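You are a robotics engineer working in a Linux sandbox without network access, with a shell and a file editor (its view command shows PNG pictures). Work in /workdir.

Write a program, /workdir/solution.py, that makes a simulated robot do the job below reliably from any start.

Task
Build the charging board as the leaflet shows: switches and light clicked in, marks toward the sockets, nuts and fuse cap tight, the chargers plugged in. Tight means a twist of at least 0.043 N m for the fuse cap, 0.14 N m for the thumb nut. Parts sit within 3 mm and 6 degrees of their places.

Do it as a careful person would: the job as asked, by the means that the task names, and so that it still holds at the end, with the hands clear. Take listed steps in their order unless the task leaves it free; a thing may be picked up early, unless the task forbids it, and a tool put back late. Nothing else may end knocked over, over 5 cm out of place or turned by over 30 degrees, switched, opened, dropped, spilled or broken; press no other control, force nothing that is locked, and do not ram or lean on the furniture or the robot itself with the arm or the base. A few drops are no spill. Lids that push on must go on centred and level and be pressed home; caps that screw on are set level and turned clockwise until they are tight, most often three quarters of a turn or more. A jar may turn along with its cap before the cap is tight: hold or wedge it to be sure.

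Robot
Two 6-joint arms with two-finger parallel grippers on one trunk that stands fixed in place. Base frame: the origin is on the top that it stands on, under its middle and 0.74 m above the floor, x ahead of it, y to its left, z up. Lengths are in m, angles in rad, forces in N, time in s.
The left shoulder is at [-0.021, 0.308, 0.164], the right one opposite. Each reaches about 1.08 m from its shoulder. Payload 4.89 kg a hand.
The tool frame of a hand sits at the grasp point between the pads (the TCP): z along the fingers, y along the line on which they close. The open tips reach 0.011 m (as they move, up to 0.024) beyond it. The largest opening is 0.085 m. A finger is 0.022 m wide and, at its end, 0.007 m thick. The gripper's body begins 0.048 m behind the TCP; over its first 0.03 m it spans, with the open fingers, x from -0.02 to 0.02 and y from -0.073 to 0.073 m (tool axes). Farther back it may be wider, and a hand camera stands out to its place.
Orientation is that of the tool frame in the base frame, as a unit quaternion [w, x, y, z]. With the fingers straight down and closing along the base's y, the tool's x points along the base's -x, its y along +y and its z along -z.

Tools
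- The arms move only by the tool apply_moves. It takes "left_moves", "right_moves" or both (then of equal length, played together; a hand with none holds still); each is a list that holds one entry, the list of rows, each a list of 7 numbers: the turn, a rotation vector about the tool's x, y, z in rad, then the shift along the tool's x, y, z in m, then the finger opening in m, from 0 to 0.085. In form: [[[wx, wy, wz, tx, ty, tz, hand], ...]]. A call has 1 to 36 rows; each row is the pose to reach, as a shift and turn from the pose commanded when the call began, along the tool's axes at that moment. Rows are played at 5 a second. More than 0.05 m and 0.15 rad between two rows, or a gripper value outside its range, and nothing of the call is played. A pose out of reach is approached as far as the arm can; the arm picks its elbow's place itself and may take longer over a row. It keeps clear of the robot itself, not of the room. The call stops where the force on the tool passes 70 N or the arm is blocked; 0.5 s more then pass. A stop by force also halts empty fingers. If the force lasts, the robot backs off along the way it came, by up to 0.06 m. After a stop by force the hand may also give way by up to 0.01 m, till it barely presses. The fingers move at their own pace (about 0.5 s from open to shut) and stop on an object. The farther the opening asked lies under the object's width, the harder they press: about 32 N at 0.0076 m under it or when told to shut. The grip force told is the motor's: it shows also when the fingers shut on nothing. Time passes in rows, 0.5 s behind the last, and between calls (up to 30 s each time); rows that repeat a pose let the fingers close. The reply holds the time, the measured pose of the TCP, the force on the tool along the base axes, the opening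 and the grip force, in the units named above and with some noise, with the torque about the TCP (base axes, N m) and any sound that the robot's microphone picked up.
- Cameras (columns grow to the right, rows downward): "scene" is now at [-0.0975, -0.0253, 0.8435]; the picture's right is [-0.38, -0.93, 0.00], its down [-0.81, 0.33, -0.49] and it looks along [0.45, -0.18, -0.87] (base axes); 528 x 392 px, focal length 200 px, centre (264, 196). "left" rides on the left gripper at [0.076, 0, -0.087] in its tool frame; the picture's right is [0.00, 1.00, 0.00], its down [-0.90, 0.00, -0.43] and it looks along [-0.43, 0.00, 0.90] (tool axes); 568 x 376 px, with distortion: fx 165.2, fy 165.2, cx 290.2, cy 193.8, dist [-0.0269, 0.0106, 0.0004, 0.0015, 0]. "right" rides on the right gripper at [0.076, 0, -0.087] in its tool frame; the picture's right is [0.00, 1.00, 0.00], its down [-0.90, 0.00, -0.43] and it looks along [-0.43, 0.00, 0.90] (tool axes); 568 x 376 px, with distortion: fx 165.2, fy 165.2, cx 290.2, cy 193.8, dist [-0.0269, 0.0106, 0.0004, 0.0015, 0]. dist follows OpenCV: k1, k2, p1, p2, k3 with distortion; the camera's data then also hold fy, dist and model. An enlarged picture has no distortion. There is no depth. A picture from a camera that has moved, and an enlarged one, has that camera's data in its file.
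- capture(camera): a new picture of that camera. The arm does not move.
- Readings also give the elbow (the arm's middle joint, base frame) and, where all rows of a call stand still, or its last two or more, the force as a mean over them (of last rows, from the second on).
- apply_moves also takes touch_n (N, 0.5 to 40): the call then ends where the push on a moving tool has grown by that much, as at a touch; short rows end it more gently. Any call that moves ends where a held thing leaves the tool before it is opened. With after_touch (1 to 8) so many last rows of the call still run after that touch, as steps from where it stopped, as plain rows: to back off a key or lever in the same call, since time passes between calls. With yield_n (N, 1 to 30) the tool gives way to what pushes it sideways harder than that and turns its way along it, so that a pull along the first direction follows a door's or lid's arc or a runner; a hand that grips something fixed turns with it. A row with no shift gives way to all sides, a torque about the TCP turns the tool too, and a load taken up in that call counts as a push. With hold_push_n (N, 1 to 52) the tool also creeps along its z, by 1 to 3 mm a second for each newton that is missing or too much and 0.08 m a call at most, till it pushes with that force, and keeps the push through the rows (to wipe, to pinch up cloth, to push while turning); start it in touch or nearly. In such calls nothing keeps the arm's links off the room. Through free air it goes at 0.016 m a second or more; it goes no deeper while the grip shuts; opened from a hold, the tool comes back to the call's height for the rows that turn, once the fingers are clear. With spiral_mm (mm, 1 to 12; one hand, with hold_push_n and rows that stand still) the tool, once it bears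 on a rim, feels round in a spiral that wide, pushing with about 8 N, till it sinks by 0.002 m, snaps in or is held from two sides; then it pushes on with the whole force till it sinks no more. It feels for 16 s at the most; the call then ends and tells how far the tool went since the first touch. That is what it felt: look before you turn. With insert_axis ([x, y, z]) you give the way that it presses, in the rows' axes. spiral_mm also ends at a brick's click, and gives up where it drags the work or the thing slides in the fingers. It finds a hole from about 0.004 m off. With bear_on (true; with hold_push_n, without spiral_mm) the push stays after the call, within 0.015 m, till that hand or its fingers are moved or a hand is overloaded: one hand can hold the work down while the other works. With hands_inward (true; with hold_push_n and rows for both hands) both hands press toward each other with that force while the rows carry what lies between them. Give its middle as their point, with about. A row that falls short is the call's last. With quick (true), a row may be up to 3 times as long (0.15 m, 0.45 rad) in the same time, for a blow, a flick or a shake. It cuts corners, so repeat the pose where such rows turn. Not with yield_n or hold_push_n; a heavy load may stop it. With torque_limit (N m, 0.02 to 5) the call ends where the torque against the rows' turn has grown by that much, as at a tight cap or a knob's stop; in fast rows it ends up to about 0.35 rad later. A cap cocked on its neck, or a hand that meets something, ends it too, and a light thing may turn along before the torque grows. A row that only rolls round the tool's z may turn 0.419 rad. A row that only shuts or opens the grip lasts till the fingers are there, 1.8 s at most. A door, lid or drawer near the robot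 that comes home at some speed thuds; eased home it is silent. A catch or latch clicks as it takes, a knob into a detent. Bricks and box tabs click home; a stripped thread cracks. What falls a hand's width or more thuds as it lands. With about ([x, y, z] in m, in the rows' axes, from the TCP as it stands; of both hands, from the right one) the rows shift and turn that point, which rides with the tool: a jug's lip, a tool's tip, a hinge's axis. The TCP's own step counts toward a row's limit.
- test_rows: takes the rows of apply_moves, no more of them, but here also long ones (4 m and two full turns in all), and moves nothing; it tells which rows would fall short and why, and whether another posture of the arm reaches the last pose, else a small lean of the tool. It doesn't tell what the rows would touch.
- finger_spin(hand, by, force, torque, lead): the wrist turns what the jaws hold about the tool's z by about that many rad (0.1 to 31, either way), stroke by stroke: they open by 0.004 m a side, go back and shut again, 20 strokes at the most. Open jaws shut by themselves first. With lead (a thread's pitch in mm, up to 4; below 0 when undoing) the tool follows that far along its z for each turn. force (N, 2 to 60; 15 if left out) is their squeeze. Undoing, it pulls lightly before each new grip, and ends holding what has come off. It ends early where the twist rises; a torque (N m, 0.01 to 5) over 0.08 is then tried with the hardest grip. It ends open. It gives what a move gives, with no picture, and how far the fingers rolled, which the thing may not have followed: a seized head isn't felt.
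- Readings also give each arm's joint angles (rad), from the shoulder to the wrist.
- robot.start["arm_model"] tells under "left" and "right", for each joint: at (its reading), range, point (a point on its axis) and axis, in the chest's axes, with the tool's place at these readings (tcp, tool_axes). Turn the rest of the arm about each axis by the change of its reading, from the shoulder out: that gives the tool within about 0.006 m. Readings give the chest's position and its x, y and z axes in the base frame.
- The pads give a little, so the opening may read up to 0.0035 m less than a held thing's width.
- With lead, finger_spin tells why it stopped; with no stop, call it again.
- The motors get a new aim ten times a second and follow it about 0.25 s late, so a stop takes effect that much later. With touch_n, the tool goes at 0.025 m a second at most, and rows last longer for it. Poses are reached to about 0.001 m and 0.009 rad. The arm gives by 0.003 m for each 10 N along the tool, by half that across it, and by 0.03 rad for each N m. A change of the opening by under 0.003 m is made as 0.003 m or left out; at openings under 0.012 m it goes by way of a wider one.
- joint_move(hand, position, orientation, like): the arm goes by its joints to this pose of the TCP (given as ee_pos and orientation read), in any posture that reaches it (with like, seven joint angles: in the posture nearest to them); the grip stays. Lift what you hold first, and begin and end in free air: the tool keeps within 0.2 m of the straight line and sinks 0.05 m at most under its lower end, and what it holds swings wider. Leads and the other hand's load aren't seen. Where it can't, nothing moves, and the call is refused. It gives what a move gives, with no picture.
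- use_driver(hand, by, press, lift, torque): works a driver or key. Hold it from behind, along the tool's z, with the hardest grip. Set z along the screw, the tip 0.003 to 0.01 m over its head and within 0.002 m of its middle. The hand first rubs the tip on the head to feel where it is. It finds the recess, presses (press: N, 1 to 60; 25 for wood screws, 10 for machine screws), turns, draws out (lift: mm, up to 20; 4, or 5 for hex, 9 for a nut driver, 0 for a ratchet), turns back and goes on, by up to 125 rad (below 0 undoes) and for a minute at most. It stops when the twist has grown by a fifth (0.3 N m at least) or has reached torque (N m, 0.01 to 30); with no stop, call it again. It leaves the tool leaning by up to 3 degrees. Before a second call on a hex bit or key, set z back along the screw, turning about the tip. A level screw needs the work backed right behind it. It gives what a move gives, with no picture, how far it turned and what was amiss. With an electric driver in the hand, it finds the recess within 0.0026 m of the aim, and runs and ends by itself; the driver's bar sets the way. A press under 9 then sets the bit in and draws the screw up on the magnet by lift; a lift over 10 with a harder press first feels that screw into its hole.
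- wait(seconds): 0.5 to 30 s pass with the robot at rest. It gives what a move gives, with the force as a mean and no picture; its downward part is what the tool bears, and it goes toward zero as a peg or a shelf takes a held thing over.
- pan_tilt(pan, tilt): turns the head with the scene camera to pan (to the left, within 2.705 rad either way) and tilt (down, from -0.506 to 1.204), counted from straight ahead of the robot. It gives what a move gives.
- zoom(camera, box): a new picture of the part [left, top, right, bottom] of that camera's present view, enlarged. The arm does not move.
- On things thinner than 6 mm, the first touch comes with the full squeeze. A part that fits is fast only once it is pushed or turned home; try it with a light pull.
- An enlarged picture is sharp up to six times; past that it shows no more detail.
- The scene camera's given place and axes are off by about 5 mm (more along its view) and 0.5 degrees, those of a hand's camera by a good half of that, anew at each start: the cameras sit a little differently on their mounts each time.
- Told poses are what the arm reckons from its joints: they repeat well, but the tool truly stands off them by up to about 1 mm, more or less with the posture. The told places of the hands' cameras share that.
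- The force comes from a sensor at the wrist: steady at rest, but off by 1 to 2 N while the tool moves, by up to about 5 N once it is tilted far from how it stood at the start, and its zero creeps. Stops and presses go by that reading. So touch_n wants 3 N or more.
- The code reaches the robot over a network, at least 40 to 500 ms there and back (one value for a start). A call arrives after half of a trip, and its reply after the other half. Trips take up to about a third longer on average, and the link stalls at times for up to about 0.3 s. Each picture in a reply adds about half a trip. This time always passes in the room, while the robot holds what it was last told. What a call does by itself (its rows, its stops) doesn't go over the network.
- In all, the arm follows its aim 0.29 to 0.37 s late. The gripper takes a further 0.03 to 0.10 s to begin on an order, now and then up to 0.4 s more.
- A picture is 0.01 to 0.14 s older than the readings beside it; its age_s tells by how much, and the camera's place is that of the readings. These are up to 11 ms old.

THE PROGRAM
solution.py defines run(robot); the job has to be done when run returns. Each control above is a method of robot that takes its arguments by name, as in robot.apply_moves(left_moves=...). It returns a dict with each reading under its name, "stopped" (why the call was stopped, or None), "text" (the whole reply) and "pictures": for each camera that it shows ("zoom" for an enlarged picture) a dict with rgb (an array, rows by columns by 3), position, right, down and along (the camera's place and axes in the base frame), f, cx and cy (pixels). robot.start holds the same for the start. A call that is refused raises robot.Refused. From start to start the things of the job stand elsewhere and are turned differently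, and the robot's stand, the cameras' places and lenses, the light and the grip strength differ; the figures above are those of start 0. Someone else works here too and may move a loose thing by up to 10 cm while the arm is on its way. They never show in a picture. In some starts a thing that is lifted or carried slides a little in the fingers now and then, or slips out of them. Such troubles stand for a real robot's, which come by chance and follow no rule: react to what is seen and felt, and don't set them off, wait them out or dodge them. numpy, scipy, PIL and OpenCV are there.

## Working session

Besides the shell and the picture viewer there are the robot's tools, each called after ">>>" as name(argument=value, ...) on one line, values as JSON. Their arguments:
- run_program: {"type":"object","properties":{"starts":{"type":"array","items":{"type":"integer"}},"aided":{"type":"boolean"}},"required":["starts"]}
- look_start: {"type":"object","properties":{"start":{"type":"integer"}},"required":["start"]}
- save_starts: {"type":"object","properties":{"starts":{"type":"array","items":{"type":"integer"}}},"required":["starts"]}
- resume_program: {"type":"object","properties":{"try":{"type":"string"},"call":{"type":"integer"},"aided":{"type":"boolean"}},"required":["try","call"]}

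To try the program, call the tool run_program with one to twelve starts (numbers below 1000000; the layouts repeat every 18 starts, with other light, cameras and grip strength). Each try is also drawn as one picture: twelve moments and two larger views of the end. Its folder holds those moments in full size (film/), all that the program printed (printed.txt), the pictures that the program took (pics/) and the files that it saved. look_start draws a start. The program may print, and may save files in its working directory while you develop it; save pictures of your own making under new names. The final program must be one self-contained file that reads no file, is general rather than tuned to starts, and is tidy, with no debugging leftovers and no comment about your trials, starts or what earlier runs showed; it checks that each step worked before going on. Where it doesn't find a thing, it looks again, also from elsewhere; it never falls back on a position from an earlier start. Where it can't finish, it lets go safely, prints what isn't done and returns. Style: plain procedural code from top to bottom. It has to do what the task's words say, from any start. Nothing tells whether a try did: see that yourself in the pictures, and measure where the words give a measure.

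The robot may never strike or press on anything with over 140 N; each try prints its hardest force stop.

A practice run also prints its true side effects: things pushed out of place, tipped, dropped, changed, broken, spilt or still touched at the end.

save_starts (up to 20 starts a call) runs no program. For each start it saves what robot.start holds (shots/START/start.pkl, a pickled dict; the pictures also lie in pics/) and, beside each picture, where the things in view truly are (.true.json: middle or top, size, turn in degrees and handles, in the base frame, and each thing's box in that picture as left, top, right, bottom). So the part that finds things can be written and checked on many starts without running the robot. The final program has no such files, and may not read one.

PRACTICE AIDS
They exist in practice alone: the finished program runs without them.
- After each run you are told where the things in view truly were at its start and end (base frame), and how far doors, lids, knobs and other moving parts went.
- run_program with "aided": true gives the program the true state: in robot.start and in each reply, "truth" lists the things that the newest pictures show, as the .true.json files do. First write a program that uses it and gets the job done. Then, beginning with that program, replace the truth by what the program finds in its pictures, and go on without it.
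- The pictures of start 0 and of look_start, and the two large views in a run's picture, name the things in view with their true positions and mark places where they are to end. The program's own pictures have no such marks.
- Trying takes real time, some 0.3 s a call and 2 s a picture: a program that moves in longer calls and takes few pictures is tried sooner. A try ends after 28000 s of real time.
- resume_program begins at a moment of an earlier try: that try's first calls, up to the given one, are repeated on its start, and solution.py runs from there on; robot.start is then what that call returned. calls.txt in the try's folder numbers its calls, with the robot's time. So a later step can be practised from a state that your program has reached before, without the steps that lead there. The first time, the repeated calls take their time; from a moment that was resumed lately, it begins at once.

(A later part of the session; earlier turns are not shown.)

```bash
cd /workdir && cat src/40_arm.py src/45_motion.py
```

```text
# ---------------------------------------------------------------- the arms and what they must keep clear of
# A posture is (heading, reach, height, pitch, bend, roll): the first joint, the TCP's place in the arm's plane,
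# the wrist's pitch in that plane, and the last two joints. The left arm is the mirror image of the right one.

HANDS = ("left", "right")
MIRROR = {"left": np.array([1.0, -1, 1]), "right": np.ones(3)}
FOOT = np.array([0.06, -0.42, 0.0])
SHOULDER = FOOT + 0.164 * EZ
UPPER, FORE, OFFSET, WRIST, TOOL = 0.425, 0.392, 0.134, 0.1, 0.2421
WIDEST = 0.085
PACE = np.array([2.4, 4.5, 4.5, 1.4, 1.4, 1.4])
MAST = [(shift(0, 0, 0.02), np.array([0.051, 0.051, 0.02]), 0.051),
        (shift(0, 0, 0.06), np.array([0.045, 0.035, 0.03]), 0.02),
        (shift(-0.028, 0, 0.097), np.array([0.096, 0.026, 0.011]), 0.0),
        (shift(-0.087, 0, 0.45) @ spin(EY, -0.204), np.array([0.02, 0.02, 0.36]), 0.02),
        (shift(-0.14, 0, 0.85), np.array([0.1, 0.1, 0.08]), 0.1)]
MAST += [(pose(FOOT * MIRROR[hand] + 0.02 * EZ), np.array([0.077, 0.077, 0.02]), 0.077) for hand in HANDS]


def other(hand):
    return HANDS[hand == "left"]


def tip_reach(opening):
    """How far the finger tips stand beyond the TCP."""
    return np.sqrt(0.0575 ** 2 - (opening / 2 - 0.0055) ** 2) - 0.033


def postures(hand, tools):
    """The postures that give these tool poses."""
    tools = np.reshape(tools, (-1, 4, 4))
    place, x, z = (tools[:, :3, k] * MIRROR[hand] for k in (3, 0, 2))
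    wrist = place - TOOL * z - FOOT
    spread = np.maximum(np.hypot(wrist[:, 0], wrist[:, 1]), OFFSET)
    heading = (np.arctan2(wrist[:, 1], wrist[:, 0]) - np.arcsin(OFFSET / spread) + PI) % (2 * PI) - PI
    out = np.stack([np.cos(heading), np.sin(heading), 0 * heading], axis=1)
    pitch = np.arctan2(-np.sum(z * out, axis=1), -z[:, 2])
    bend = np.arccos(np.clip(np.sum(z * np.cross(EZ, out), axis=1), -1, 1))
    zero = np.outer(np.sin(pitch), EZ) - np.cos(pitch)[:, None] * out
    roll = np.arctan2(np.sum(x * np.cross(z, zero), axis=1), np.sum(x * zero, axis=1))
    return np.stack([heading, np.sum((place - FOOT) * out, axis=1), place[:, 2], pitch, bend, roll], axis=1)


def arm(hand, postures_):
    """For each posture: the tool's pose, the links as capsules (start, end, radius), and whether the joints allow it."""
    heading, reach, height, pitch, bend, roll = np.reshape(postures_, (-1, 6)).T[:, :, None]
    out = np.cos(heading) * EX + np.sin(heading) * EY
    side = np.cross(EZ, out)
    ahead = np.cos(pitch) * out - np.sin(pitch) * EZ
    z = np.cos(bend) * side - np.sin(bend) * (np.sin(pitch) * out + np.cos(pitch) * EZ)
    x = -np.cos(roll) * ahead - np.sin(roll) * np.cross(z, ahead)
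    place = FOOT + reach * out + (OFFSET + TOOL * np.cos(bend)) * side + height * EZ
    wrist = place - TOOL * z
    knee = wrist - WRIST * ahead - OFFSET * side
    far, high = np.sum((knee - SHOULDER) * out, axis=1, keepdims=True), (knee - SHOULDER)[:, 2:]
    fold = np.arccos(np.clip((far ** 2 + high ** 2 - UPPER ** 2 - FORE ** 2) / (2 * UPPER * FORE), -1, 1))
    lift = np.arctan2(far, high) - np.arctan2(FORE * np.sin(fold), UPPER + FORE * np.cos(fold))
    elbow = SHOULDER + UPPER * (np.sin(lift) * out + np.cos(lift) * EZ)
    joints = np.hstack([heading, lift, fold, lift + fold - pitch, bend, roll, far + WRIST * np.cos(pitch)])
    allowed = np.all((joints > (-2.92, -1.6, 0.25, -1.1, 0.35, -3.02, 0.07)) & (joints < (2.92, 1.9, 2.72, 4.7, 2.8, 3.02, 2)), axis=1)
    links = [(FOOT + 0 * out, SHOULDER + 0.02 * EZ + 0 * out, 0.064),
             (SHOULDER + 0.04 * side, SHOULDER + 0.158 * side, 0.062),
             (SHOULDER + 0.138 * side, elbow + 0.138 * side, 0.052),
             (elbow + 0.02 * side, elbow + 0.15 * side, 0.062),
             (elbow + 0.007 * side, knee + 0.007 * side, 0.042),
             (knee - 0.013 * side, knee + 0.127 * side, 0.042),
             (wrist - 0.11 * ahead, wrist + 0.01 * ahead, 0.042),
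             (wrist - 0.02 * z, wrist + 0.1 * z, 0.042)]
    mirror = MIRROR[hand]
    x, z = x * mirror, z * mirror
    tools = np.tile(np.eye(4), (len(x), 1, 1))
    tools[:, :3] = np.stack([x, np.cross(z, x), z, place * mirror], axis=2)
    return tools, [(a * mirror, b * mirror, radius) for a, b, radius in links], allowed


def effort(a, b):
    """About how many seconds an arm needs between postures."""
    return np.linalg.norm((a - b) * PACE, axis=-1)


def hand_balls(opening):
    """The gripper as balls (x, y, z, radius) in the tool frame."""
    tip, y = tip_reach(opening), opening / 2
    lever = np.array([0.057 + 0.1 * opening, -0.062 - 0.29 * opening])
    knuckle = np.array([y + 0.025, tip - 0.048])
    finger = [(x, y + 0.0035, tip - z, 0.0035) for x in (-0.0075, -0.0025, 0.0025, 0.0075) for z in (0.0035, 0.009, 0.016, 0.024, 0.032)]
    finger += [(x, y + d, tip, 0.0) for x in (-0.011, 0.011) for d in (0, 0.007)]
    finger += [(x, y + 0.009, tip - z, 0.004) for x in (-0.004, 0.004) for z in (0.01, 0.018, 0.027)]
    finger += [(x, y + 0.01, tip - 0.044, 0.009) for x in (-0.009, 0.009)]
    finger += [(x, 0.5 * y + 0.011, 0.5 * tip - 0.061, 0.009) for x in (-0.012, 0.012)]
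    finger += [(x, *(knuckle + (lever - knuckle) * k), 0.0085) for x in (-0.007, 0.007) for k in (0, 0.33, 0.67, 1)]
    finger += [(0, 0.012, -0.067, 0.02), (0, 0.024, -0.085, 0.021)]
    body = [(0, 0, -0.122, 0.041), (0.026, 0, -0.108, 0.013), (0.082, 0, -0.098, 0.021), (0.055, 0, -0.112, 0.012),
            (-0.041, 0, -0.095, 0.022), (-0.041, 0, -0.112, 0.022)]
    return np.vstack([finger, np.array(finger) * (1, -1, 1, 1), body])


def load_balls(kind, grip):
    """A held thing as balls in the tool frame; grip is its pose in that frame."""
    balls = []
    for frame, half, _ in MODELS[kind]["boxes"]:
        radius = min(half.min(), 0.004)
        step = 0.02 if kind in LARGE else 0.014
        axes = [np.linspace(radius - h, h - radius, int(2 * (h - radius) / step) + 2) for h in half]
        points = np.unique(np.stack(np.meshgrid(*axes), axis=-1).reshape(-1, 3), axis=0)
        balls += [(*point, radius) for point in carry(grip @ frame, points)]
    return np.array(balls)


def boxes_of(things):
    """Boxes (frame, half size, corner radius) round these things."""
    return [(thing["T"] @ frame, half, corner) for thing in things for frame, half, corner in MODELS[thing["kind"]]["boxes"]]


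def all_but(*skipped):
    return [thing for thing in state["things"] if not any(thing is o for o in skipped)]


def box_gaps(balls, boxes, within=0.04):
    """For each set of balls (set, ball, 4), its least gap to the boxes, up to within."""
    gaps = np.full(len(balls), within)
    if not len(boxes) or not len(balls):
        return gaps
    frames, halves = np.array([box[0] for box in boxes]), np.array([box[1] for box in boxes])
    extents = np.einsum("nij,nj->ni", np.abs(frames[:, :3, :3]), halves) + within
    lows, highs = frames[:, :3, 3] - extents, frames[:, :3, 3] + extents
    low, high = balls[..., :3] - balls[..., 3:], balls[..., :3] + balls[..., 3:]
    near = np.all((low.min(1)[:, None] < highs) & (high.max(1)[:, None] > lows), axis=2)
    for k in np.flatnonzero(near.any(0)):
        sets = np.flatnonzero(near[:, k])
        i, j = np.nonzero(low[sets, :, 2] < highs[k, 2])
        chosen, corner = balls[sets[i], j], boxes[k][2]
        q = np.abs((chosen[:, :3] - frames[k, :3, 3]) @ frames[k, :3, :3]) - halves[k] + (corner, corner, 0)
        flat = np.hypot(np.maximum(q[:, 0], 0), np.maximum(q[:, 1], 0)) + np.minimum(q[:, :2].max(1), 0) - corner
        gap = np.hypot(np.maximum(flat, 0), np.maximum(q[:, 2], 0)) + np.minimum(np.maximum(flat, q[:, 2]), 0)
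        np.minimum.at(gaps, sets[i], gap - chosen[:, 3])
    return gaps


def capsule_gaps(balls, capsules):
    """For each set of balls, its least gap to the capsules (one for all sets, or one for each)."""
    gaps = np.full(max([len(balls)] + [len(a) for a, _, _ in capsules]), np.inf)
    for a, b, radius in capsules:
        axis, offset = (b - a)[:, None], balls[..., :3] - a[:, None]
        along = np.clip(np.sum(offset * axis, axis=2) / np.sum(axis * axis, axis=2), 0, 1)
        gaps = np.minimum(gaps, (np.linalg.norm(offset - along[..., None] * axis, axis=2) - balls[..., 3]).min(1) - radius)
    return gaps


def placed(tools, balls):
    """Balls of the tool frame, for each tool pose."""
    points = np.einsum("nij,kj->nki", tools[:, :3, :3], balls[:, :3]) + tools[:, None, :3, 3]
    return np.concatenate([points, np.broadcast_to(balls[None, :, 3:], (*points.shape[:2], 1))], axis=2)


def link_balls(links):
    balls = []
    for a, b, radius in links:
        for k in np.linspace(0, 1, int(np.linalg.norm(b[0] - a[0]) / (0.7 * radius)) + 2):
            balls.append(np.hstack([a + (b - a) * k, np.full((len(a), 1), radius)]))
    return np.stack(balls, axis=1)


def whole_arm(hand, postures_):
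    """An arm with its empty hand, as capsules."""
    tools, links, _ = arm(hand, postures_)
    ends = [((0, 0, -0.1), (0, 0, -0.03), 0.045), ((0, -0.05, -0.06), (0, 0.05, -0.06), 0.045),
            ((0, -0.04, -0.005), (0, 0.04, -0.005), 0.03), ((-0.04, 0, -0.1), (0.08, 0, -0.1), 0.028)]
    return links + [(tools[:, :3] @ (*a, 1), tools[:, :3] @ (*b, 1), radius) for a, b, radius in ends]


def slack(hand, postures_, gripper, boxes, beside, margin, load=None, rest_margin=0.0):
    """By how much each posture keeps more than the needed room; below zero it is not to be taken.

    The gripper's balls keep margin from the table and the boxes, and those of a load keep rest_margin.
    Everything keeps a fixed room from the wall, the mast, its own arm and the capsules beside,
    and away from postures that the robot has turned down.
    """
    postures_ = np.reshape(postures_, (-1, 6))
    result = np.full(len(postures_), -1.0)
    allowed = np.flatnonzero(arm(hand, postures_)[2])
    for first in range(0, len(allowed), 300):
        chosen = allowed[first:first + 300]
        tools, links, _ = arm(hand, postures_[chosen])
        fingers, upper, lower = placed(tools, gripper), link_balls(links[1:4]), link_balls(links[4:])
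        limbs = np.concatenate([upper, lower], axis=1)
        gaps = [box_gaps(fingers, boxes) - margin, (fingers[..., 2] - fingers[..., 3]).min(1) - margin,
                box_gaps(limbs, boxes) - max(margin, 0.012), (limbs[..., 2] - limbs[..., 3]).min(1) - 0.012]
        if load is not None:
            carried = placed(tools, load)
            gaps += [box_gaps(carried, boxes) - rest_margin, (carried[..., 2] - carried[..., 3]).min(1) - rest_margin]
            fingers = np.concatenate([fingers, carried], axis=1)
        everything = np.concatenate([fingers, limbs], axis=1)
        gaps += [box_gaps(everything, state["room"]) - 0.02, box_gaps(fingers, MAST) - 0.004, box_gaps(limbs, MAST) - 0.018,
                 capsule_gaps(everything, beside) - 0.025, capsule_gaps(lower, links[:2]) - 0.034,
                 capsule_gaps(link_balls(links[6:]), links[2:3]) - 0.034, capsule_gaps(fingers, links[:3]) - 0.027,
                 capsule_gaps(fingers, links[4:6]) - 0.02]
        gaps += [0.1 * (effort(postures_[chosen], barred) - 0.12) for barred in state["barred"][hand]]
        result[chosen] = np.min(gaps, axis=0)
    return result


# ---------------------------------------------------------------- moving

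CRUISE = 0.072
ROOM = 0.012


def note_reply(reply):
    """Keep the newest readings, and move what the hands hold along with them."""
    state["reply"] = {**state["reply"], "stopped": None, **reply}
    for hand in HANDS:
        if hand + "_ee_pos" in reply:
            w, x, y, z = reply[hand + "_orientation"]
            note_tool(hand, pose(reply[hand + "_ee_pos"], Rotation.from_quat([x, y, z, w]).as_matrix()))
    return state["reply"]


def note_tool(hand, T):
    state["tool"][hand] = T
    if hand in state["held"]:
        state["held"][hand]["T"] = T @ state["held"][hand]["grip"]


def call(control, **arguments):
    return note_reply(getattr(state["robot"], control)(**arguments))


def tool(hand):
    return state["tool"][hand]


def posture(hand):
    return postures(hand, tool(hand))[0]


def gap(hand):
    """The measured opening of the fingers."""
    return float(np.clip(state["reply"][hand + "_opening"], 0, WIDEST))


def raised(T, height):
    return shift(0, 0, height) @ T


def line(A, B, step=0.02, swing=0.1):
    """Poses on the straight way from A to B."""
    change = np.concatenate([B[:3, 3] - A[:3, 3], turn_vector(B @ inverse(A))])
    count = int(max(np.linalg.norm(change[:3]) / step, np.linalg.norm(change[3:]) / swing)) + 1
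    return [nudged(A, change * (k + 1) / count) for k in range(count)]


def rows_to(hand, tools):
    """Rows for these poses; their turns run on past a half turn without a jump."""
    rows = [np.zeros(7)]
    for step in inverse(tool(hand)) @ np.array(tools):
        short = turn_vector(step)
        long = short * (1 - 2 * PI / max(np.linalg.norm(short), 1e-9))
        nearer = min((short, long), key=lambda vector: np.linalg.norm(vector - rows[-1][:3]))
        rows.append(np.array([*nearer, *step[:3, 3], state["opening"][hand]]))
    return np.array(rows[1:])


def play(hand, tools, opening=None, **options):
    """Lead the tool through these poses; gives why it was stopped, or None."""
    if opening is not None:
        state["opening"][hand] = float(np.clip(opening, 0, WIDEST))
    stopped = None
    while len(tools) and not stopped:
        tools = line(tool(hand), tools[0], 0.047, 0.14) + tools[1:]
        rows = rows_to(hand, tools[:36])
        jumps = np.flatnonzero(np.linalg.norm(np.diff(rows[:, :3], axis=0), axis=1) > 0.148)
        rows = rows[:jumps[0] + 1] if len(jumps) else rows
        stopped = call("apply_moves", **{hand + "_moves": [rows.tolist()]}, **options)["stopped"]
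        if not options and apart(tool(hand), tools[len(rows) - 1])[0] > 0.015:
            stopped = stopped or "it fell short"
        tools = tools[len(rows):]
    return stopped


def accepted(hand, tools):
    """Ask the robot whether it can lead the tool through these poses, and bar a posture that it turns down."""
    tools = tools[::-len(tools) // 36][::-1]
    found = re.search(r"\(row (\d+)", call("test_rows", **{hand + "_moves": [rows_to(hand, tools).tolist()]})["text"])
    if found:
        state["barred"][hand].append(postures(hand, tools[int(found[1]) - 1])[0])
    return not found


def set_fingers(hand, opening):
    """Open or shut the fingers where they stand."""
    play(hand, [tool(hand)], opening)


def stump(hand):
    """The part of an arm that cannot get out of the way, as capsules."""
    return arm(hand, np.zeros(6))[1][:1]


def transit_slack(hand, postures_, gripper, load, boxes, beside):
    """Like slack, for postures on the way: these keep more room, and the hand stays above loose things."""
    balls = gripper if load is None else np.vstack([gripper, load])
    tools = arm(hand, postures_)[0]
    lowest = (tools[:, 2, :3] @ balls[:, :3].T + tools[:, 2, 3:] - balls[:, 3]).min(1)
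    return np.minimum(slack(hand, postures_, gripper, boxes, beside, ROOM, load, ROOM), lowest - state["cruise"])


def between(a, b, step=0.05):
    """Postures on the straight way from a to b."""
    count = int(np.abs((b - a) * PACE).max() / step) + 1
    return a + (b - a) * np.arange(1, count + 1)[:, None] / count


def find_way(start, goal, room):
    """The corners of a short way between two postures on which room(postures) is not negative, or None."""
    def free(a, b):
        way = between(a, b)
        needed = cramped * np.clip(1.5 - np.abs((way - start) * PACE).max(1) / 0.4, 0, 1.05)
        return all(np.all(room(way[::-stride]) >= needed[::-stride]) for stride in (6, 1))

    cramped = min(room(start)[0], 0)
    if free(start, goal):
        return [start, goal]
    random = np.random.default_rng(0)
    for spread in (0.3, 1.0, 2.0):
        nodes = start + (goal - start) * np.clip(random.uniform(-0.3, 1.3, (400, 1)), 0, 1)
        nodes += random.normal(size=(400, 6)) * spread * (0.3, 0.15, 0, 0.3, 0.3, 0.5) * random.uniform(size=(400, 1))
        nodes[:, 2] += random.uniform(0, 0.15 + 0.15 * spread, 400)
        nodes = np.vstack([start, goal, nodes[room(nodes) > 0.005][:100]])
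        costs = effort(nodes[:, None], nodes) + 0.2
        checked = set()
        for _ in range(250):
            lengths, before = dijkstra(costs, indices=0, return_predecessors=True)
            if np.isinf(lengths[1]):
                break
            way = [1]
            while way[0]:
                way.insert(0, before[way[0]])
            for leg in zip(way, way[1:]):
                if leg not in checked and not free(*nodes[list(leg)]):
                    costs[leg] = costs[leg[::-1]] = np.inf
                    break
                checked.add(leg)
            else:
                return list(nodes[way])
    return None


def way_rows(hand, corners):
    """Tool poses along a way, as far apart as rows may be, with a rest at each corner."""
    rows = []
    for a, b in zip(corners, corners[1:]):
        tools = arm(hand, np.vstack([a, between(a, b, 0.02)]))[0]
        steps = [max(np.array(apart(A, B)) / (0.044, 0.13)) for A, B in zip(tools, tools[1:])]
        covered = np.concatenate([[0], np.cumsum(steps)])
        shares = np.interp(np.linspace(0, covered[-1], int(covered[-1]) + 2)[1:], covered, np.linspace(0, 1, len(covered)))
        leg = list(arm(hand, a + (b - a) * shares[:, None])[0])
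        rows += leg + leg[-1:]
    return rows


def rise(hand, low, room):
    """The lowest pose straight above low from which the hand can travel."""
    tops = [raised(low, height) for height in np.arange(0, 0.25, 0.01)]
    gaps = room(postures(hand, tops))
    return tops[np.argmax(np.minimum(gaps, 0.002))]


def perches(hand):
    """Postures in which an idle arm can wait, the nearest first."""
    now = posture(hand)
    grid = np.array([(heading, reach, height, 0, PI / 2, np.clip(now[5], -2.8, 2.8)) for heading in np.arange(-2.8, 2.81, 0.2)
                     for reach in (0.25, 0.4, 0.55, 0.7) for height in (0.35, 0.5)])
    grid = grid[slack(hand, grid, hand_balls(WIDEST), boxes_of(state["things"]), whole_arm(other(hand), posture(other(hand))), 0.03) > 0]
    return grid[np.argsort(effort(grid, now))]


def make_room(hand, tools):
    """Move this arm, if need be, out of the way of the other one, which is to pass through these poses."""
    swept = link_balls(whole_arm(other(hand), postures(other(hand), tools))).reshape(1, -1, 4)
    if capsule_gaps(swept, whole_arm(hand, posture(hand))[1:])[0] > 0.035:
        return True
    choices = perches(hand)
    gaps = capsule_gaps(swept, whole_arm(hand, choices)[1:])
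    order = np.argsort(effort(choices, posture(hand)) + 80 * np.maximum(0.1 - gaps, 0))
    return any(perch(hand, choices[k]) for k in order[gaps[order] > 0.025][:6])


def back_off(hand):
    """Draw an arm away from the other one's side."""
    choices = perches(hand)
    away = arm(hand, choices)[0][:, 1, 3] * -MIRROR[hand][1]
    any(perch(hand, choices[k]) for k in np.argsort(effort(choices, posture(hand)) + 30 * np.maximum(0.35 - away, 0))[:6])


def route(hand, goal, beside):
    """Tool poses from here straight up and across, to the lowest pose over goal that is fit for travel; or None."""
    load = state["held"].get(hand)
    gripper = hand_balls(gap(hand) if load else max(gap(hand), state["opening"][hand]))
    balls, boxes = load and load_balls(load["kind"], load["grip"]), boxes_of(all_but(load))

    def room(postures_):
        return transit_slack(hand, postures_, gripper, balls, boxes, beside)

    here = tool(hand)
    first, last = rise(hand, here, room), rise(hand, goal, room)
    corners = find_way(*postures(hand, [first, last]), room)
    if corners is None:
        return None
    up = line(here, first) + [first] if apart(here, first)[0] > 0.002 else []
    return up + way_rows(hand, corners)


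def follow(hand, tools, opening=None):
    stopped = play(hand, tools, opening)
    distance, angle = apart(tool(hand), tools[-1])
    if stopped or distance > 0.01 or angle > 0.06:
        raise RuntimeError(f"the {hand} arm did not arrive: {stopped or 'it fell short'}")


def perch(hand, goal):
    """Move an idle arm to a posture, round the other arm as it stands; tells whether there was a way."""
    tools = route(hand, arm(hand, goal)[0][0], whole_arm(other(hand), posture(other(hand))))
    if not tools or not accepted(hand, tools):
        return False
    follow(hand, tools)
    return True


def travel(hand, goal):
    """Bring the tool over goal; the other arm makes room for that, and for the way down."""
    for _ in range(5):
        tools = route(hand, goal, stump(other(hand)))
        if tools is None:
            break
        if not make_room(other(hand), tools + [goal]):
            back_off(hand)
        elif accepted(hand, tools):
            state["busy"] = hand
            return follow(hand, tools)
    state["barred"][hand].append(postures(hand, goal)[0])
    raise RuntimeError(f"the {hand} arm finds no way")


def lower(hand, goal, touch=5.0):
    """Go level till over goal, then gently down to it or to a touch; gives how far above it the tool ended."""
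    over = raised(goal, max(tool(hand)[2, 3] - goal[2, 3], 0))
    play(hand, line(tool(hand), over) + line(over, goal) + [goal], touch_n=touch)
    return tool(hand)[2, 3] - goal[2, 3]


def lift(hand, height):
    follow(hand, line(tool(hand), raised(tool(hand), height)))
```

```bash
cd /workdir && cat src/50_vision.py src/55_finding.py
```

```text
# ---------------------------------------------------------------- pictures

POLE = [(np.array([a]), np.array([b]), radius) for a, b, radius in (
    ((0, 0, 0.01), (0, 0, 0.04), 0.056), ((-0.105, 0, 0.097), (0.045, 0, 0.097), 0.033), ((-0.015, 0, 0.1), (-0.14, 0, 0.7), 0.025))]


def told_view(raw):
    """The camera's pose as the robot tells it."""
    axes = np.stack([raw["right"], raw["down"], raw["along"]], axis=1)
    return pose(raw["position"], Rotation.from_matrix(axes).as_matrix())


def view(picture):
    """The camera's true pose, as far as it is known."""
    return picture["told"] @ state["mount"][picture["camera"]]


def project(picture, points):
    """Pixel places of points."""
    v = carry(inverse(view(picture)), points)
    return v[..., :2] / np.maximum(v[..., 2:], 1e-3) * picture["f"] + picture["centre"]


def unproject(picture, pixels, height=0.0):
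    """The points at that height that these pixels show."""
    T = view(picture)
    flat = (np.asarray(pixels) - picture["centre"]) / picture["f"]
    rays = flat @ T[:3, :2].T + T[:3, 2]
    return T[:3, 3] + rays * (height - T[2, 3]) / np.minimum(rays[..., 2:], -0.02)


def robot_depth(picture):
    """For each pixel, how far off it shows the robot itself; far where it does not."""
    balls = [link_balls(POLE)[0]] + [np.column_stack([drum(60, y, (120, 18)), np.full(24, 0.024)]) for y in (-420, 420)]
    for hand in HANDS:
        balls += [link_balls(arm(hand, posture(hand))[1])[0] + (0, 0, 0, 0.012),
                  placed(tool(hand)[None], hand_balls(gap(hand)))[0] + (0, 0, 0, 0.0015 if hand == picture["camera"] else 0.012)]
    balls = np.vstack(balls)
    v = carry(inverse(view(picture)), balls[:, :3])
    reach = np.linalg.norm(v, axis=1)
    depth = np.full(picture["rgb"].shape[:2], 9, np.float32)
    for k in np.argsort(-reach):
        if v[k, 2] > balls[k, 3] + 0.002:
            axis = v[k] / reach[k]
            across = np.cross(axis, EY) / np.linalg.norm(np.cross(axis, EY))
            ring = drum(0, 0, (2000 * balls[k, 3] * reach[k] / np.sqrt(reach[k] ** 2 - balls[k, 3] ** 2), 0))
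            rim = carry(view(picture), v[k] + ring[:, :2] @ [across, np.cross(axis, across)])
            cv2.fillConvexPoly(depth, np.clip(project(picture, rim), -9999, 9999).round().astype(np.int32), float(reach[k]))
    return depth


def prepare(camera, raw):
    """A camera's picture with what the matching needs."""
    picture = {"camera": camera, "told": told_view(raw), "rgb": raw["rgb"], "f": raw["f"],
               "centre": np.array([raw["cx"], raw["cy"]]) - 0.5,
               "root": cv2.GaussianBlur(np.sqrt(raw["rgb"].astype(np.float32)), (0, 0), 0.9)}
    picture["robot"] = robot_depth(picture)
    return picture


def take(hand, points):
    """A picture from a hand's camera, enlarged to show these points."""
    raw = state["robot"].start["pictures"][hand]
    size = np.array(raw["rgb"].shape[1::-1])
    v = carry(inverse(tool(hand) @ state["eye"][hand]), points)
    flat = np.clip(v[:, :2] / np.maximum(v[:, 2:], 0.01), -2, 2)
    pixels = flat * (1 + raw["dist"][0] * np.minimum(np.sum(flat ** 2, axis=1, keepdims=True), 1)) * raw["f"] + (raw["cx"], raw["cy"])
    pixels = np.clip(pixels, 0, size)
    half = size / 2 * np.clip(np.max((np.ptp(pixels, axis=0) + 8) / size), 1 / 6, 0.9)
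    middle = np.clip((pixels.min(0) + pixels.max(0)) / 2, half, size - half)
    box = np.concatenate([middle - half, middle + half]).round().astype(int).tolist()
    raw = call("zoom", camera=hand, box=box)["pictures"]["zoom"]
    note_tool(hand, told_view(raw) @ inverse(state["eye"][hand]))
    return prepare(hand, raw)


def outline(thing, margin=0.0):
    """Points round a thing."""
    points = carry(thing["T"], MODELS[thing["kind"]]["hull"])
    return (points[:, None] + margin * np.array([EX, -EX, EY, -EY])).reshape(-1, 3) if margin else points


def cast(things, eye, targets):
    """For rays from eye through targets: where each first meets a thing, as a share of the way, and the colour there."""
    nearest, colours = np.full(len(targets), np.inf), np.full(len(targets), GREY)
    reach = np.linalg.norm(targets - eye, axis=1)
    ways = (targets - eye) / reach[:, None]
    for thing in things:
        model, local = MODELS[thing["kind"]], carry(inverse(thing["T"]), eye)
        towards = carry(thing["T"], model["middle"]) - eye
        aimed = np.flatnonzero(towards @ towards - np.maximum(ways @ towards, 0) ** 2 < model["radius"] ** 2)
        if not len(aimed):
            continue
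        rays = ways[aimed] @ thing["T"][:3, :3]
        for planes, colour, (middle, radius) in zip(model["planes"], model["colours"], model["bounds"]):
            near = np.flatnonzero((middle - local) @ (middle - local) - (rays @ (middle - local)) ** 2 < radius ** 2)
            if not len(near):
                continue
            heights = planes[:, :3] @ local + planes[:, 3]
            closing = -(planes[:, :3] / np.where(np.abs(heights) < 1e-9, 1e-9, heights)[:, None]) @ rays[near].T
            enter = closing[heights > 0].min(0, initial=1e9)
            leave = closing[heights <= 0].max(0, initial=0)
            near = aimed[near]
            hit = (enter > leave) & (enter * reach[near] * np.minimum(nearest[near], 1e6) > 1)
            nearest[near[hit]] = 1 / (enter[hit] * reach[near[hit]])
            colours[near[hit]] = colour
    return nearest, colours


# ---------------------------------------------------------------- fitting things to the edges in pictures

def visible_edges(picture, thing, others, most=600):
    """A thing's edge samples in view: points and tangents in its own frame, and the colour step due across each."""
    eye, T = view(picture)[:3, 3], thing["T"]
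    edges = MODELS[thing["kind"]]["edges"]
    front = [np.sum((edges[:, :3] - carry(inverse(T), eye)) * edges[:, k:k + 3], axis=1) < 0 for k in (6, 9)]
    edges = edges[(front[0] != front[1]) | (front[0] & (edges[:, 12] > 0))]
    pixels = project(picture, carry(T, edges[:, :3])).round().astype(int)
    inside = np.all((pixels > 4) & (pixels < np.array(picture["rgb"].shape[1::-1]) - 5), axis=1)
    edges, pixels = edges[inside], pixels[inside]
    edges = edges[picture["robot"][pixels[:, 1], pixels[:, 0]] > np.linalg.norm(carry(T, edges[:, :3]) - eye, axis=1)]
    edges = edges[np.linspace(0, len(edges) - 1, min(most, len(edges))).astype(int)]
    points = carry(T, edges[:, :3])
    across = np.cross(points - eye, edges[:, 3:6] @ T[:3, :3].T)
    reach, lengths = np.linalg.norm(points - eye, axis=1), np.linalg.norm(across, axis=1)
    across *= (np.maximum(0.4 * MM, 0.8 * reach / picture["f"]) / np.maximum(lengths, 1e-9))[:, None]
    others = [o for o in others if o is not thing]
    depth, colours = (a.reshape(3, -1) for a in cast([thing] + others, eye, np.vstack([points, points + across, points - across])))
    beside = cast(others, eye, np.vstack([points + 3 * across, points - 3 * across]))[0].reshape(2, -1).min(0)
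    keep = ((1 - depth[0]) * reach < 0.6 * MM) & ((1 - beside) * reach < 4 * MM) & (lengths > 0.25 * reach)
    step = np.sqrt(PALETTE[colours[1]]) - np.sqrt(PALETTE[colours[2]])
    return edges[keep, :3], edges[keep, 3:6], step[keep]


def find_edges(picture, T, edges, reach):
    """For each edge sample: its normal in the picture, the offset along it to the best edge within reach pixels, and its strength."""
    points, tangents, step = edges
    pixels = project(picture, carry(T, points))
    along = project(picture, carry(T, points + 1e-4 * tangents)) - pixels
    normals = along[:, ::-1] * (-1, 1) / np.maximum(np.linalg.norm(along, axis=1, keepdims=True), 1e-9)
    offsets = np.arange(-reach - 1, reach + 1.01, 0.5)
    spots = (pixels + offsets[:, None, None] * normals).astype(np.float32)
    profile = cv2.remap(picture["root"], spots[..., 0], spots[..., 1], cv2.INTER_LINEAR, borderMode=cv2.BORDER_REPLICATE)
    change, size = profile[2:] - profile[:-2], np.linalg.norm(step, axis=1)
    signed, plain = np.sum(change * step, axis=2) / np.maximum(size, 1e-6), np.linalg.norm(change, axis=2)
    strength = np.where(size > 1.5, np.maximum(signed, 0.3 * plain), 0.6 * plain)
    peak = (strength[1:-1] >= strength[:-2]) & (strength[1:-1] > strength[2:])
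    merit = np.sqrt(strength[1:-1]) * peak * np.exp(-(offsets[2:-2, None] / reach) ** 2)
    best, n = merit.argmax(0) + 1, np.arange(len(pixels))
    a, b, c = strength[best - 1, n], strength[best, n], strength[best + 1, n]
    fine = np.clip(0.25 * (a - c) / np.minimum(a - 2 * b + c, -1e-9), -0.25, 0.25)
    return normals, offsets[best + 1] + fine, b * (merit.max(0) > 0)


def edge_terms(picture, thing, edges, reach):
    """The offsets to the picture's edges, their weights, and how they answer to a shift and turn of the thing."""
    normals, offsets, strength = find_edges(picture, thing["T"], edges, reach)
    T, points = view(picture), carry(thing["T"], edges[0])
    v = carry(inverse(T), points)
    slope = np.column_stack([normals, -np.sum(normals * v[:, :2], axis=1) / v[:, 2]]) * picture["f"] / v[:, 2:] @ T[:3, :3].T
    weights = np.minimum(strength / 0.35, 1) * (strength > 0.06) / (1 + (offsets / (0.25 * reach)) ** 2) ** 2 / 4
    of_thing = np.hstack([slope, np.cross(points - thing["T"][:3, 3], slope)])
    of_camera = -np.hstack([slope @ T[:3, :3], np.cross(points - T[:3, 3], slope) @ T[:3, :3]])
    return offsets, weights, of_thing, of_camera


def flat(slide=0.01, swing=0.2):
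    """The freedom of a thing that rests on a level top: each row is a likely shift and turn."""
    return np.diag([slide, slide, 0, 0, 0, swing])[[0, 1, 5]]


def fit(pictures, loose, error, others, mount=0.0):
    """Move things, given as (thing, freedom), till their edges lie on those of the pictures.

    They may be off by error to begin with. With mount, the pictures' camera is set right too.
    """
    bounds = np.cumsum([6 + 3 * len(pictures)] + [len(freedom) for _, freedom in loose])
    total = np.zeros(bounds[-1])
    play_of_mount, wobble = mount * np.array([1, 1, 1, 2, 2, 2]), 0.1 * mount
    for turn_ in range(9):
        normal, pull = np.eye(len(total)), -total
        if turn_ % 3 == 0:
            edges = [[visible_edges(picture, thing, others) for thing, _ in loose] for picture in pictures]
        for i, picture in enumerate(pictures):
            for k, (thing, freedom) in enumerate(loose):
                if len(edges[i][k][0]) < 6:
                    continue
                scale = picture["f"] / np.linalg.norm(thing["T"][:3, 3] - view(picture)[:3, 3])
                reach = np.ceil(np.clip(1.5 * error * scale * 0.65 ** turn_, 2, 40))
                offsets, weights, of_thing, of_camera = edge_terms(picture, thing, edges[i][k], reach)
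                terms = np.hstack([of_camera * play_of_mount, of_camera[:, :3] * wobble, of_thing @ freedom.T])
                which = np.r_[:6, 6 + 3 * i:9 + 3 * i, bounds[k]:bounds[k + 1]]
                normal[np.ix_(which, which)] += terms.T @ (terms * weights[:, None])
                pull[which] += terms.T @ (weights * offsets)
        change = np.linalg.solve(normal, pull)
        total += change
        poses = [nudged(thing["T"], change[bounds[k]:bounds[k + 1]] @ freedom) for k, (thing, freedom) in enumerate(loose)]
        for (thing, _), T in zip(loose, poses):
            place(thing, T)
        if mount:
            camera = pictures[0]["camera"]
            state["mount"][camera] = state["mount"][camera] @ nudged(np.eye(4), change[:6] * play_of_mount)
            for i, picture in enumerate(pictures):
                picture["told"] = picture["told"] @ pose(change[6 + 3 * i:9 + 3 * i] * wobble)


def scan(picture, thing, freedom, step, others):
    """Of all poses within the freedom of a thing, about step apart, the one whose edges the picture shows best."""
    points, tangents, due = visible_edges(picture, thing, others, 400)
    clear = np.linalg.norm(due, axis=1) > 2.5
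    if clear.sum() < 12:
        return thing["T"]
    across = np.cross(points - carry(inverse(thing["T"]), view(picture)[:3, 3]), tangents)
    across *= 0.7 * step / np.linalg.norm(across, axis=1, keepdims=True)
    sides = np.stack([points + across, points - across])[:, clear] @ thing["T"][:3, :3].T
    counts = (np.linalg.norm(freedom * np.repeat([1, MODELS[thing["kind"]]["radius"]], 3), axis=1) / step).astype(int)
    changes = np.stack(np.meshgrid(*(np.arange(-n, n + 1) / max(n, 1) for n in counts)), axis=-1).reshape(-1, len(counts)) @ freedom
    scores = []
    for batch in np.array_split(changes, len(changes) // 1000 + 1):
        turns, places = Rotation.from_rotvec(batch[:, 3:]).as_matrix(), thing["T"][:3, 3] + batch[:, None, :3]
        a, b = (pixels_at(picture["root"], project(picture, side @ turns.transpose(0, 2, 1) + places)) for side in sides)
        scores += list(np.clip(np.sum((a - b) * due[clear], axis=2) / np.sum(due[clear] ** 2, axis=1), -0.1, 0.3).mean(1))
    return nudged(thing["T"], changes[np.argmax(scores)])


def in_view(picture, thing):
    """The share of a thing that the picture shows."""
    points = outline(thing)
    depth = pixels_at(picture["robot"], project(picture, points)[None])[0]
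    return np.mean(depth > np.linalg.norm(points - view(picture)[:3, 3], axis=1))


def support(picture, thing, others):
    """The share of a thing's clear edges that the picture bears out; zero if too few are in view."""
    edges = visible_edges(picture, thing, others)
    clear = np.linalg.norm(edges[2], axis=1) > 2.5
    if clear.sum() < 12:
        return 0.0
    scale = picture["f"] / np.linalg.norm(thing["T"][:3, 3] - view(picture)[:3, 3])
    allowed = max(1.0, max(0.5 * MM, 0.007 * MODELS[thing["kind"]]["radius"]) * scale)
    _, offsets, strength = find_edges(picture, thing["T"], [part[clear] for part in edges], np.ceil(2 * allowed))
    return np.mean((np.abs(offsets) < allowed) & (strength > 0.2))


def place(thing, T):
    """Give a thing a new pose; what is fitted to it goes along."""
    for part in state["things"]:
        if part.get("on") is thing:
            place(part, T @ inverse(thing["T"]) @ part["T"])
    thing["T"] = T
    for hand, held in state["held"].items():
        if held is thing:
            thing["grip"] = inverse(tool(hand)) @ T


# ---------------------------------------------------------------- finding things by their colours

def tones(rgb, grey):
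    """Lightness, warmth and greenness of colours, counted from the table's grey."""
    r, g, b = np.moveaxis(np.log((np.asarray(rgb, np.float32) + 12) / (np.asarray(grey, np.float32) + 12)), -1, 0)
    return np.stack([(r + g + b) / 3, (r - b) / 2, g - (r + b) / 2], axis=-1)


def pixels_at(image, pixels, outside=0):
    pixels = pixels.astype(np.float32)
    return cv2.remap(image, pixels[..., 0], pixels[..., 1], cv2.INTER_LINEAR, borderValue=outside)


def grid(columns, rows):
    return np.stack(np.meshgrid(columns, rows), axis=-1)


def expected(picture, things, pixels):
    """The colours that these things would give the pixels, and the heights at which they would."""
    eye = view(picture)[:3, 3]
    share, colours = cast(things, eye, unproject(picture, pixels.reshape(-1, 2)))
    return colours.reshape(pixels.shape[:-1]), eye[2] * (1 - np.minimum(share, 1)).reshape(pixels.shape[:-1])


def even_out(picture):
    """Give a picture its tones, freed of the light's strength and colour."""
    height, width = picture["rgb"].shape[:2]
    pixels = grid(np.arange(4, width, 8), np.arange(4, height, 8))
    colours = expected(picture, state["things"], pixels)[0]
    greys = np.log((pixels_at(cv2.blur(picture["rgb"].astype(np.float32), (5, 5)), pixels) + 12) / (PALETTE[colours] + 12))
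    usable = (pixels_at(picture["robot"], pixels) > 8.9) & (inside_table(unproject(picture, pixels)) > 0)
    trust = usable * np.select([colours == GREY, colours == WHITE, colours == BROWN], [1, 0.1, 0.03]) + 1e-6
    x, y = np.moveaxis(pixels / width - 0.5, -1, 0)
    terms = np.stack([1 + 0 * x, x, y, x * x, x * y, y * y], axis=-1)
    field = np.median(greys[trust >= np.sort(trust, axis=None)[-150]], axis=0)
    for tolerance in (0.3, 0.2, 0.15):
        weighted = terms * (trust / (1 + np.sum(((greys - field) / tolerance) ** 2, axis=2)) ** 3)[..., None]
        stiffness = np.diag([0, 1, 1, 1, 1, 1]) * (0.001 * weighted[..., 0].sum() + 0.2)
        field = terms @ np.linalg.solve(np.tensordot(weighted, terms, ((0, 1), (0, 1))) + stiffness, np.tensordot(weighted, greys, ((0, 1), (0, 1))))
    picture["tones"] = tones(picture["rgb"], cv2.resize(np.exp(field) * (PALETTE[GREY] + 12) - 12, (width, height)))


def likeness(seen):
    """How well tones answer to each colour of the palette, from 0 down to -4; shade may darken them."""
    hues, light = tones(PALETTE, PALETTE[GREY])[:, 1:], seen[..., :1]
    off = (seen[..., None, 1:] - hues) / (0.03 + 0.25 * np.abs(hues) + 0.03 * np.clip(-light, 0, 2)[..., None])
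    return -np.minimum(np.maximum(DARKEST - light, 0) / 0.28 + (np.maximum(light - LIGHTEST, 0) / 0.17) ** 2
                       + np.sum(off ** 2, axis=-1) / 2, 4)


def gains(picture, pixels, step, things, height):
    """At each of these pixels, step apart: how much better each colour would explain it than the things do.

    Also whether the pixel tells anything. What is sought stands on the table and is at most of this height.
    """
    if "tones" not in picture:
        even_out(picture)
    fits = likeness(pixels_at(cv2.blur(picture["tones"], (int(step) | 1,) * 2), pixels))
    colours, heights = expected(picture, things, pixels)
    gain = fits - np.take_along_axis(fits, colours[..., None], axis=2)
    gain *= np.where((colours != GREY)[..., None] & (gain > 0), 0.4, 1)
    over_table = np.maximum(inside_table(unproject(picture, pixels)), inside_table(unproject(picture, pixels, height))) > -0.01
    seen = (pixels_at(picture["robot"], pixels) > 8.9) & (heights < height + 0.02)
    return (np.where(over_table[..., None], gain, -0.5) * seen[..., None]).astype(np.float32), seen


def grain(image, faint):
    """The direction of an image's edges, as vectors of twice the angle; about one long where the step is over faint."""
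    gx, gy = (cv2.Sobel(image, cv2.CV_32F, *order) / 8 for order in ((1, 0), (0, 1)))
    field = np.stack([np.sum(gx * gx - gy * gy, axis=2), np.sum(2 * gx * gy, axis=2)], axis=-1)
    return field / (np.linalg.norm(field, axis=2, keepdims=True) + faint ** 2)


def sharp_edges(picture, pixels, step):
    """The grain of the picture at these pixels, step apart, without the soft edges of shadows."""
    if "grain" not in picture:
        root = picture["root"]
        picture["grain"] = grain(root, 0.2) * np.linalg.norm(grain(root - cv2.GaussianBlur(root, (0, 0), 2), 0.15), axis=2, keepdims=True)
    field = pixels_at(cv2.blur(picture["grain"], (int(2 * step) | 1,) * 2), pixels) * max(step, 1.5) * 0.8
    return np.float32(field / np.maximum(np.linalg.norm(field, axis=2, keepdims=True), 1))


def middle_of(thing):
    return carry(thing["T"], MODELS[thing["kind"]]["middle"])


def slid_to(picture, thing, pixel):
    """The thing slid on its level till its middle shows at the pixel."""
    middle = middle_of(thing)
    return dict(thing, T=shift(*unproject(picture, pixel, middle[2]) - middle) @ thing["T"])


def locate(picture, pixel, guesses, span, others, cells=14):
    """The guesses, each slid to where it explains the picture best within span of the pixel; the best comes first.

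    A guess's score grows with its gain, its area and the edges that it meets; its fill is the mean gain,
    and seen the share of it that is in view.
    """
    guesses = [slid_to(picture, guess, pixel) for guess in guesses]
    scale = picture["f"] / np.linalg.norm(middle_of(guesses[0]) - view(picture)[:3, 3])
    extents = [np.abs(project(picture, outline(guess)) - pixel).max() for guess in guesses]
    step = max(max(extents) / cells, 1.0)
    play_ = int(span * scale / step + 0.5)
    steps = np.arange(-cells - play_, cells + play_ + 1) * step
    pixels = pixel + grid(steps, steps)
    gain, seen = gains(picture, pixels, step, others, max(outline(guess)[:, 2].max() for guess in guesses))
    edges = sharp_edges(picture, pixels, step) * seen[..., None]
    results = []
    for guess, extent in zip(guesses, extents):
        spare = max(cells - int(extent / step) - 1, 0)
        wide, narrow = (slice(k, len(steps) - k) for k in (spare, spare + play_))
        colours = expected(picture, [guess], pixels[narrow, narrow])[0]
        scores = np.zeros((2 * play_ + 1,) * 2, np.float32)
        for colour in set(np.unique(colours)) - {GREY}:
            scores += cv2.matchTemplate(gain[wide, wide, colour], np.float32(colours == colour), cv2.TM_CCORR)
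        due = grain(np.sqrt(PALETTE[colours]), 0.5)
        met = cv2.matchTemplate(edges[wide, wide], due, cv2.TM_CCORR)
        owed = cv2.matchTemplate(np.float32(seen[wide, wide]), np.linalg.norm(due, axis=2), cv2.TM_CCORR)
        merits = np.maximum(scores, 0) * np.maximum(met, 1) * (np.maximum(met, 1) / (owed + 5))
        row, column = np.unravel_index(merits.argmax(), merits.shape)
        shown = seen[wide, wide][row:row + len(colours), column:column + len(colours)][colours != GREY]
        results.append(dict(slid_to(picture, guess, pixel + (np.array([column, row]) - play_) * step),
                            score=merits[row, column] * (step / scale) ** 3 * guess["odds"],
                            fill=scores[row, column] / max(shown.sum(), 1), seen=shown.sum() / max(len(shown), 1)))
    return sorted(results, key=lambda result: -result["score"])


def rested(kind, T, top=0.0):
    """The pose T lowered or raised till the thing rests at the height top."""
    return raised(T, top + FEET * (kind == "base") - carry(T, MODELS[kind]["hull"])[:, 2].min())


def guesses_for(kind, top=0.0):
    """The ways in which such a thing may rest on a top of this height."""
    if kind in FURNITURE:
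        lies = [] if top else [(np.eye(4), 1)]
    else:
        lies = [(np.eye(4), 0.4 if kind in CHARGERS else 1), (spin(EY, PI), 0.6), (spin(EY, PI / 2), 1 if kind in LYING else 0.6)]
        lies += [] if kind in ROUND else [(spin(EX, PI / 2), 0.7)]
    lies = [(rested(kind, T, top), odds * (0.6 if top else 1)) for T, odds in lies]
    if kind in CHARGERS and top == RACK_TOP:
        lies[0] = (shift(0, 0, top), 1)
    yaws = np.linspace(0, 2 * PI, 48 if kind in LARGE else 16, endpoint=False)
    return [{"kind": kind, "T": spin(EZ, yaw) @ T, "odds": odds} for T, odds in lies
            for yaw in (yaws[:1] if kind in ROUND and abs(T[2, 2]) > 0.9 else yaws)]


def twins(thing):
    """The poses in which a thing would show about the same outline."""
    kind, T = thing["kind"], thing["T"]
    if kind in ROUND:
        turns = [np.eye(4), spin(EY, PI)]
    else:
        quarters = (0,) if kind in ("leaflet", "rack", "stand") else (0, 2) if kind in LARGE + ("small switch",) else range(4)
        turns = [spin(EZ, k * PI / 2) for k in quarters]
    about, lowest = pose(MODELS[kind]["boxes"][0][0][:3, 3] if kind in CHARGERS else MODELS[kind]["middle"]), outline(thing)[:, 2].min()
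    lowest -= FEET * (kind == "base")
    poses = [T @ about @ change for change in turns]
    if kind in CHARGERS and abs(T[2, 2]) < 0.5:
        poses = [nudged(P, (0, 0, 0, 0, 0, k * PI / 2)) for P in poses for k in range(4)]
    return [rested(kind, P @ inverse(about), lowest) for P in poses]


def pin_down(picture, guesses, error, others):
    """Fit each guess to the picture's edges, and give the one that the picture bears out best."""
    results = []
    for guess in guesses:
        guess = dict(guess)
        fit([picture], [(guess, flat())], error, others)
        guess.update(locate(picture, project(picture, middle_of(guess)), [guess], 0, others, 30)[0], support=support(picture, guess, others))
        results.append(guess)
    return max(results, key=lambda result: result["score"] * (result["support"] + 0.01))


def identify(picture, pixel, guesses, span, others):
    """What lies at the pixel, and how, if it is one of the guesses; else None."""
    short = {}
    for found in locate(picture, pixel, guesses, span, others):
        if found["fill"] > 0.4 and found["seen"] > 0.25:
            short.setdefault((found["kind"], round(found["T"][2, 2]), round(found["T"][2, 3] / 0.015)), found)
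    finer = []
    for found in list(short.values())[:4]:
        radius = MODELS[found["kind"]]["radius"]
        near = [dict(found, T=nudged(found["T"], (0, 0, 0, 0, 0, yaw))) for yaw in np.linspace(-0.2, 0.2, 7)]
        finer.append(locate(picture, project(picture, middle_of(found)), near, 0.15 * radius, others, 20)[0])
    if not finer:
        return None
    found = pin_down(picture, finer, 0.08 * radius + 0.001, others)
    alike = [locate(picture, project(picture, middle_of(twin)), [twin], 0.005, others, 20)[0]
             for twin in (dict(found, T=T) for T in twins(found))]
    found = pin_down(picture, [found] + sorted(alike, key=lambda twin: -twin["score"])[:4], 0.002, others)
    inside = placed(found["T"][None], load_balls(found["kind"], np.eye(4)))
    roomy = box_gaps(inside, boxes_of(others) + MAST)[0] > -0.008
    return found if roomy and inside_table(middle_of(found)) > 0.01 and found["fill"] > 0.6 and found["support"] > 0.55 else None


def of_kind(kind):
    return [thing for thing in state["things"] if thing["kind"] == kind]


def forget(thing):
    state["things"] = [o for o in all_but(thing) if o.get("on") is not thing]


def discover(picture, kinds, tries):
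    """Explain what is new in the picture by such things of these kinds as are missing."""
    size = max(MODELS[kind]["radius"] for kind in kinds)
    step = max(size / 16 * picture["f"] / view(picture)[2, 3], 2)
    pixels = grid(*(np.arange(0, n, step) for n in picture["rgb"].shape[1::-1]))
    fresh = np.ones(pixels.shape[:2], np.uint8)
    gain = None
    while tries:
        missing = [kind for kind in kinds if len(of_kind(kind)) < COUNTS[kind]]
        if not missing:
            return
        if gain is None:
            gain = gains(picture, pixels, step, state["things"], max(MODELS[kind]["hull"][:, 2].max() for kind in kinds))[0]
        colours = [colour for kind in missing for colour in MODELS[kind]["colours"][:1 if kind in LARGE else None]]
        news = cv2.GaussianBlur(gain[..., colours].max(2, initial=0), (0, 0), 5 if kinds[0] in LARGE else 2) * fresh
        row, column = np.unravel_index(news.argmax(), news.shape)
        if news.max() < 0.5:
            return
        pixel = pixels[row, column]
        guesses = [guess for top in tops_at(picture, pixel) for kind in missing for guess in guesses_for(kind, top)]
        found = identify(picture, pixel, guesses, 0.7 * size, state["things"])
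        if found:
            state["things"].append(found)
            gain = None
        else:
            patches = cv2.connectedComponents(np.uint8(news > 0.6 * news.max()))[1]
            fresh[cv2.dilate(np.uint8(patches == patches[row, column]), np.ones((7, 7))) > 0] = 0
            tries -= 1


def tops_at(picture, pixel):
    """The heights of the tops on which something may rest that shows at this pixel."""
    covered = any("on" in cover for cover in of_kind("cover"))
    tops = [0.0]
    for kind, top in (("base", BASE_TOP + COVER_TOP * covered), ("rack", RACK_TOP), ("cover", COVER_TOP)):
        for thing in of_kind(kind):
            point = carry(inverse(thing["T"]), unproject(picture, pixel, top + 0.015))
            if "on" not in thing and np.all(np.abs(point[:2]) < MODELS[kind]["hull"][:, :2].max(0) + 0.015):
                tops.append(top)
    return tops
```

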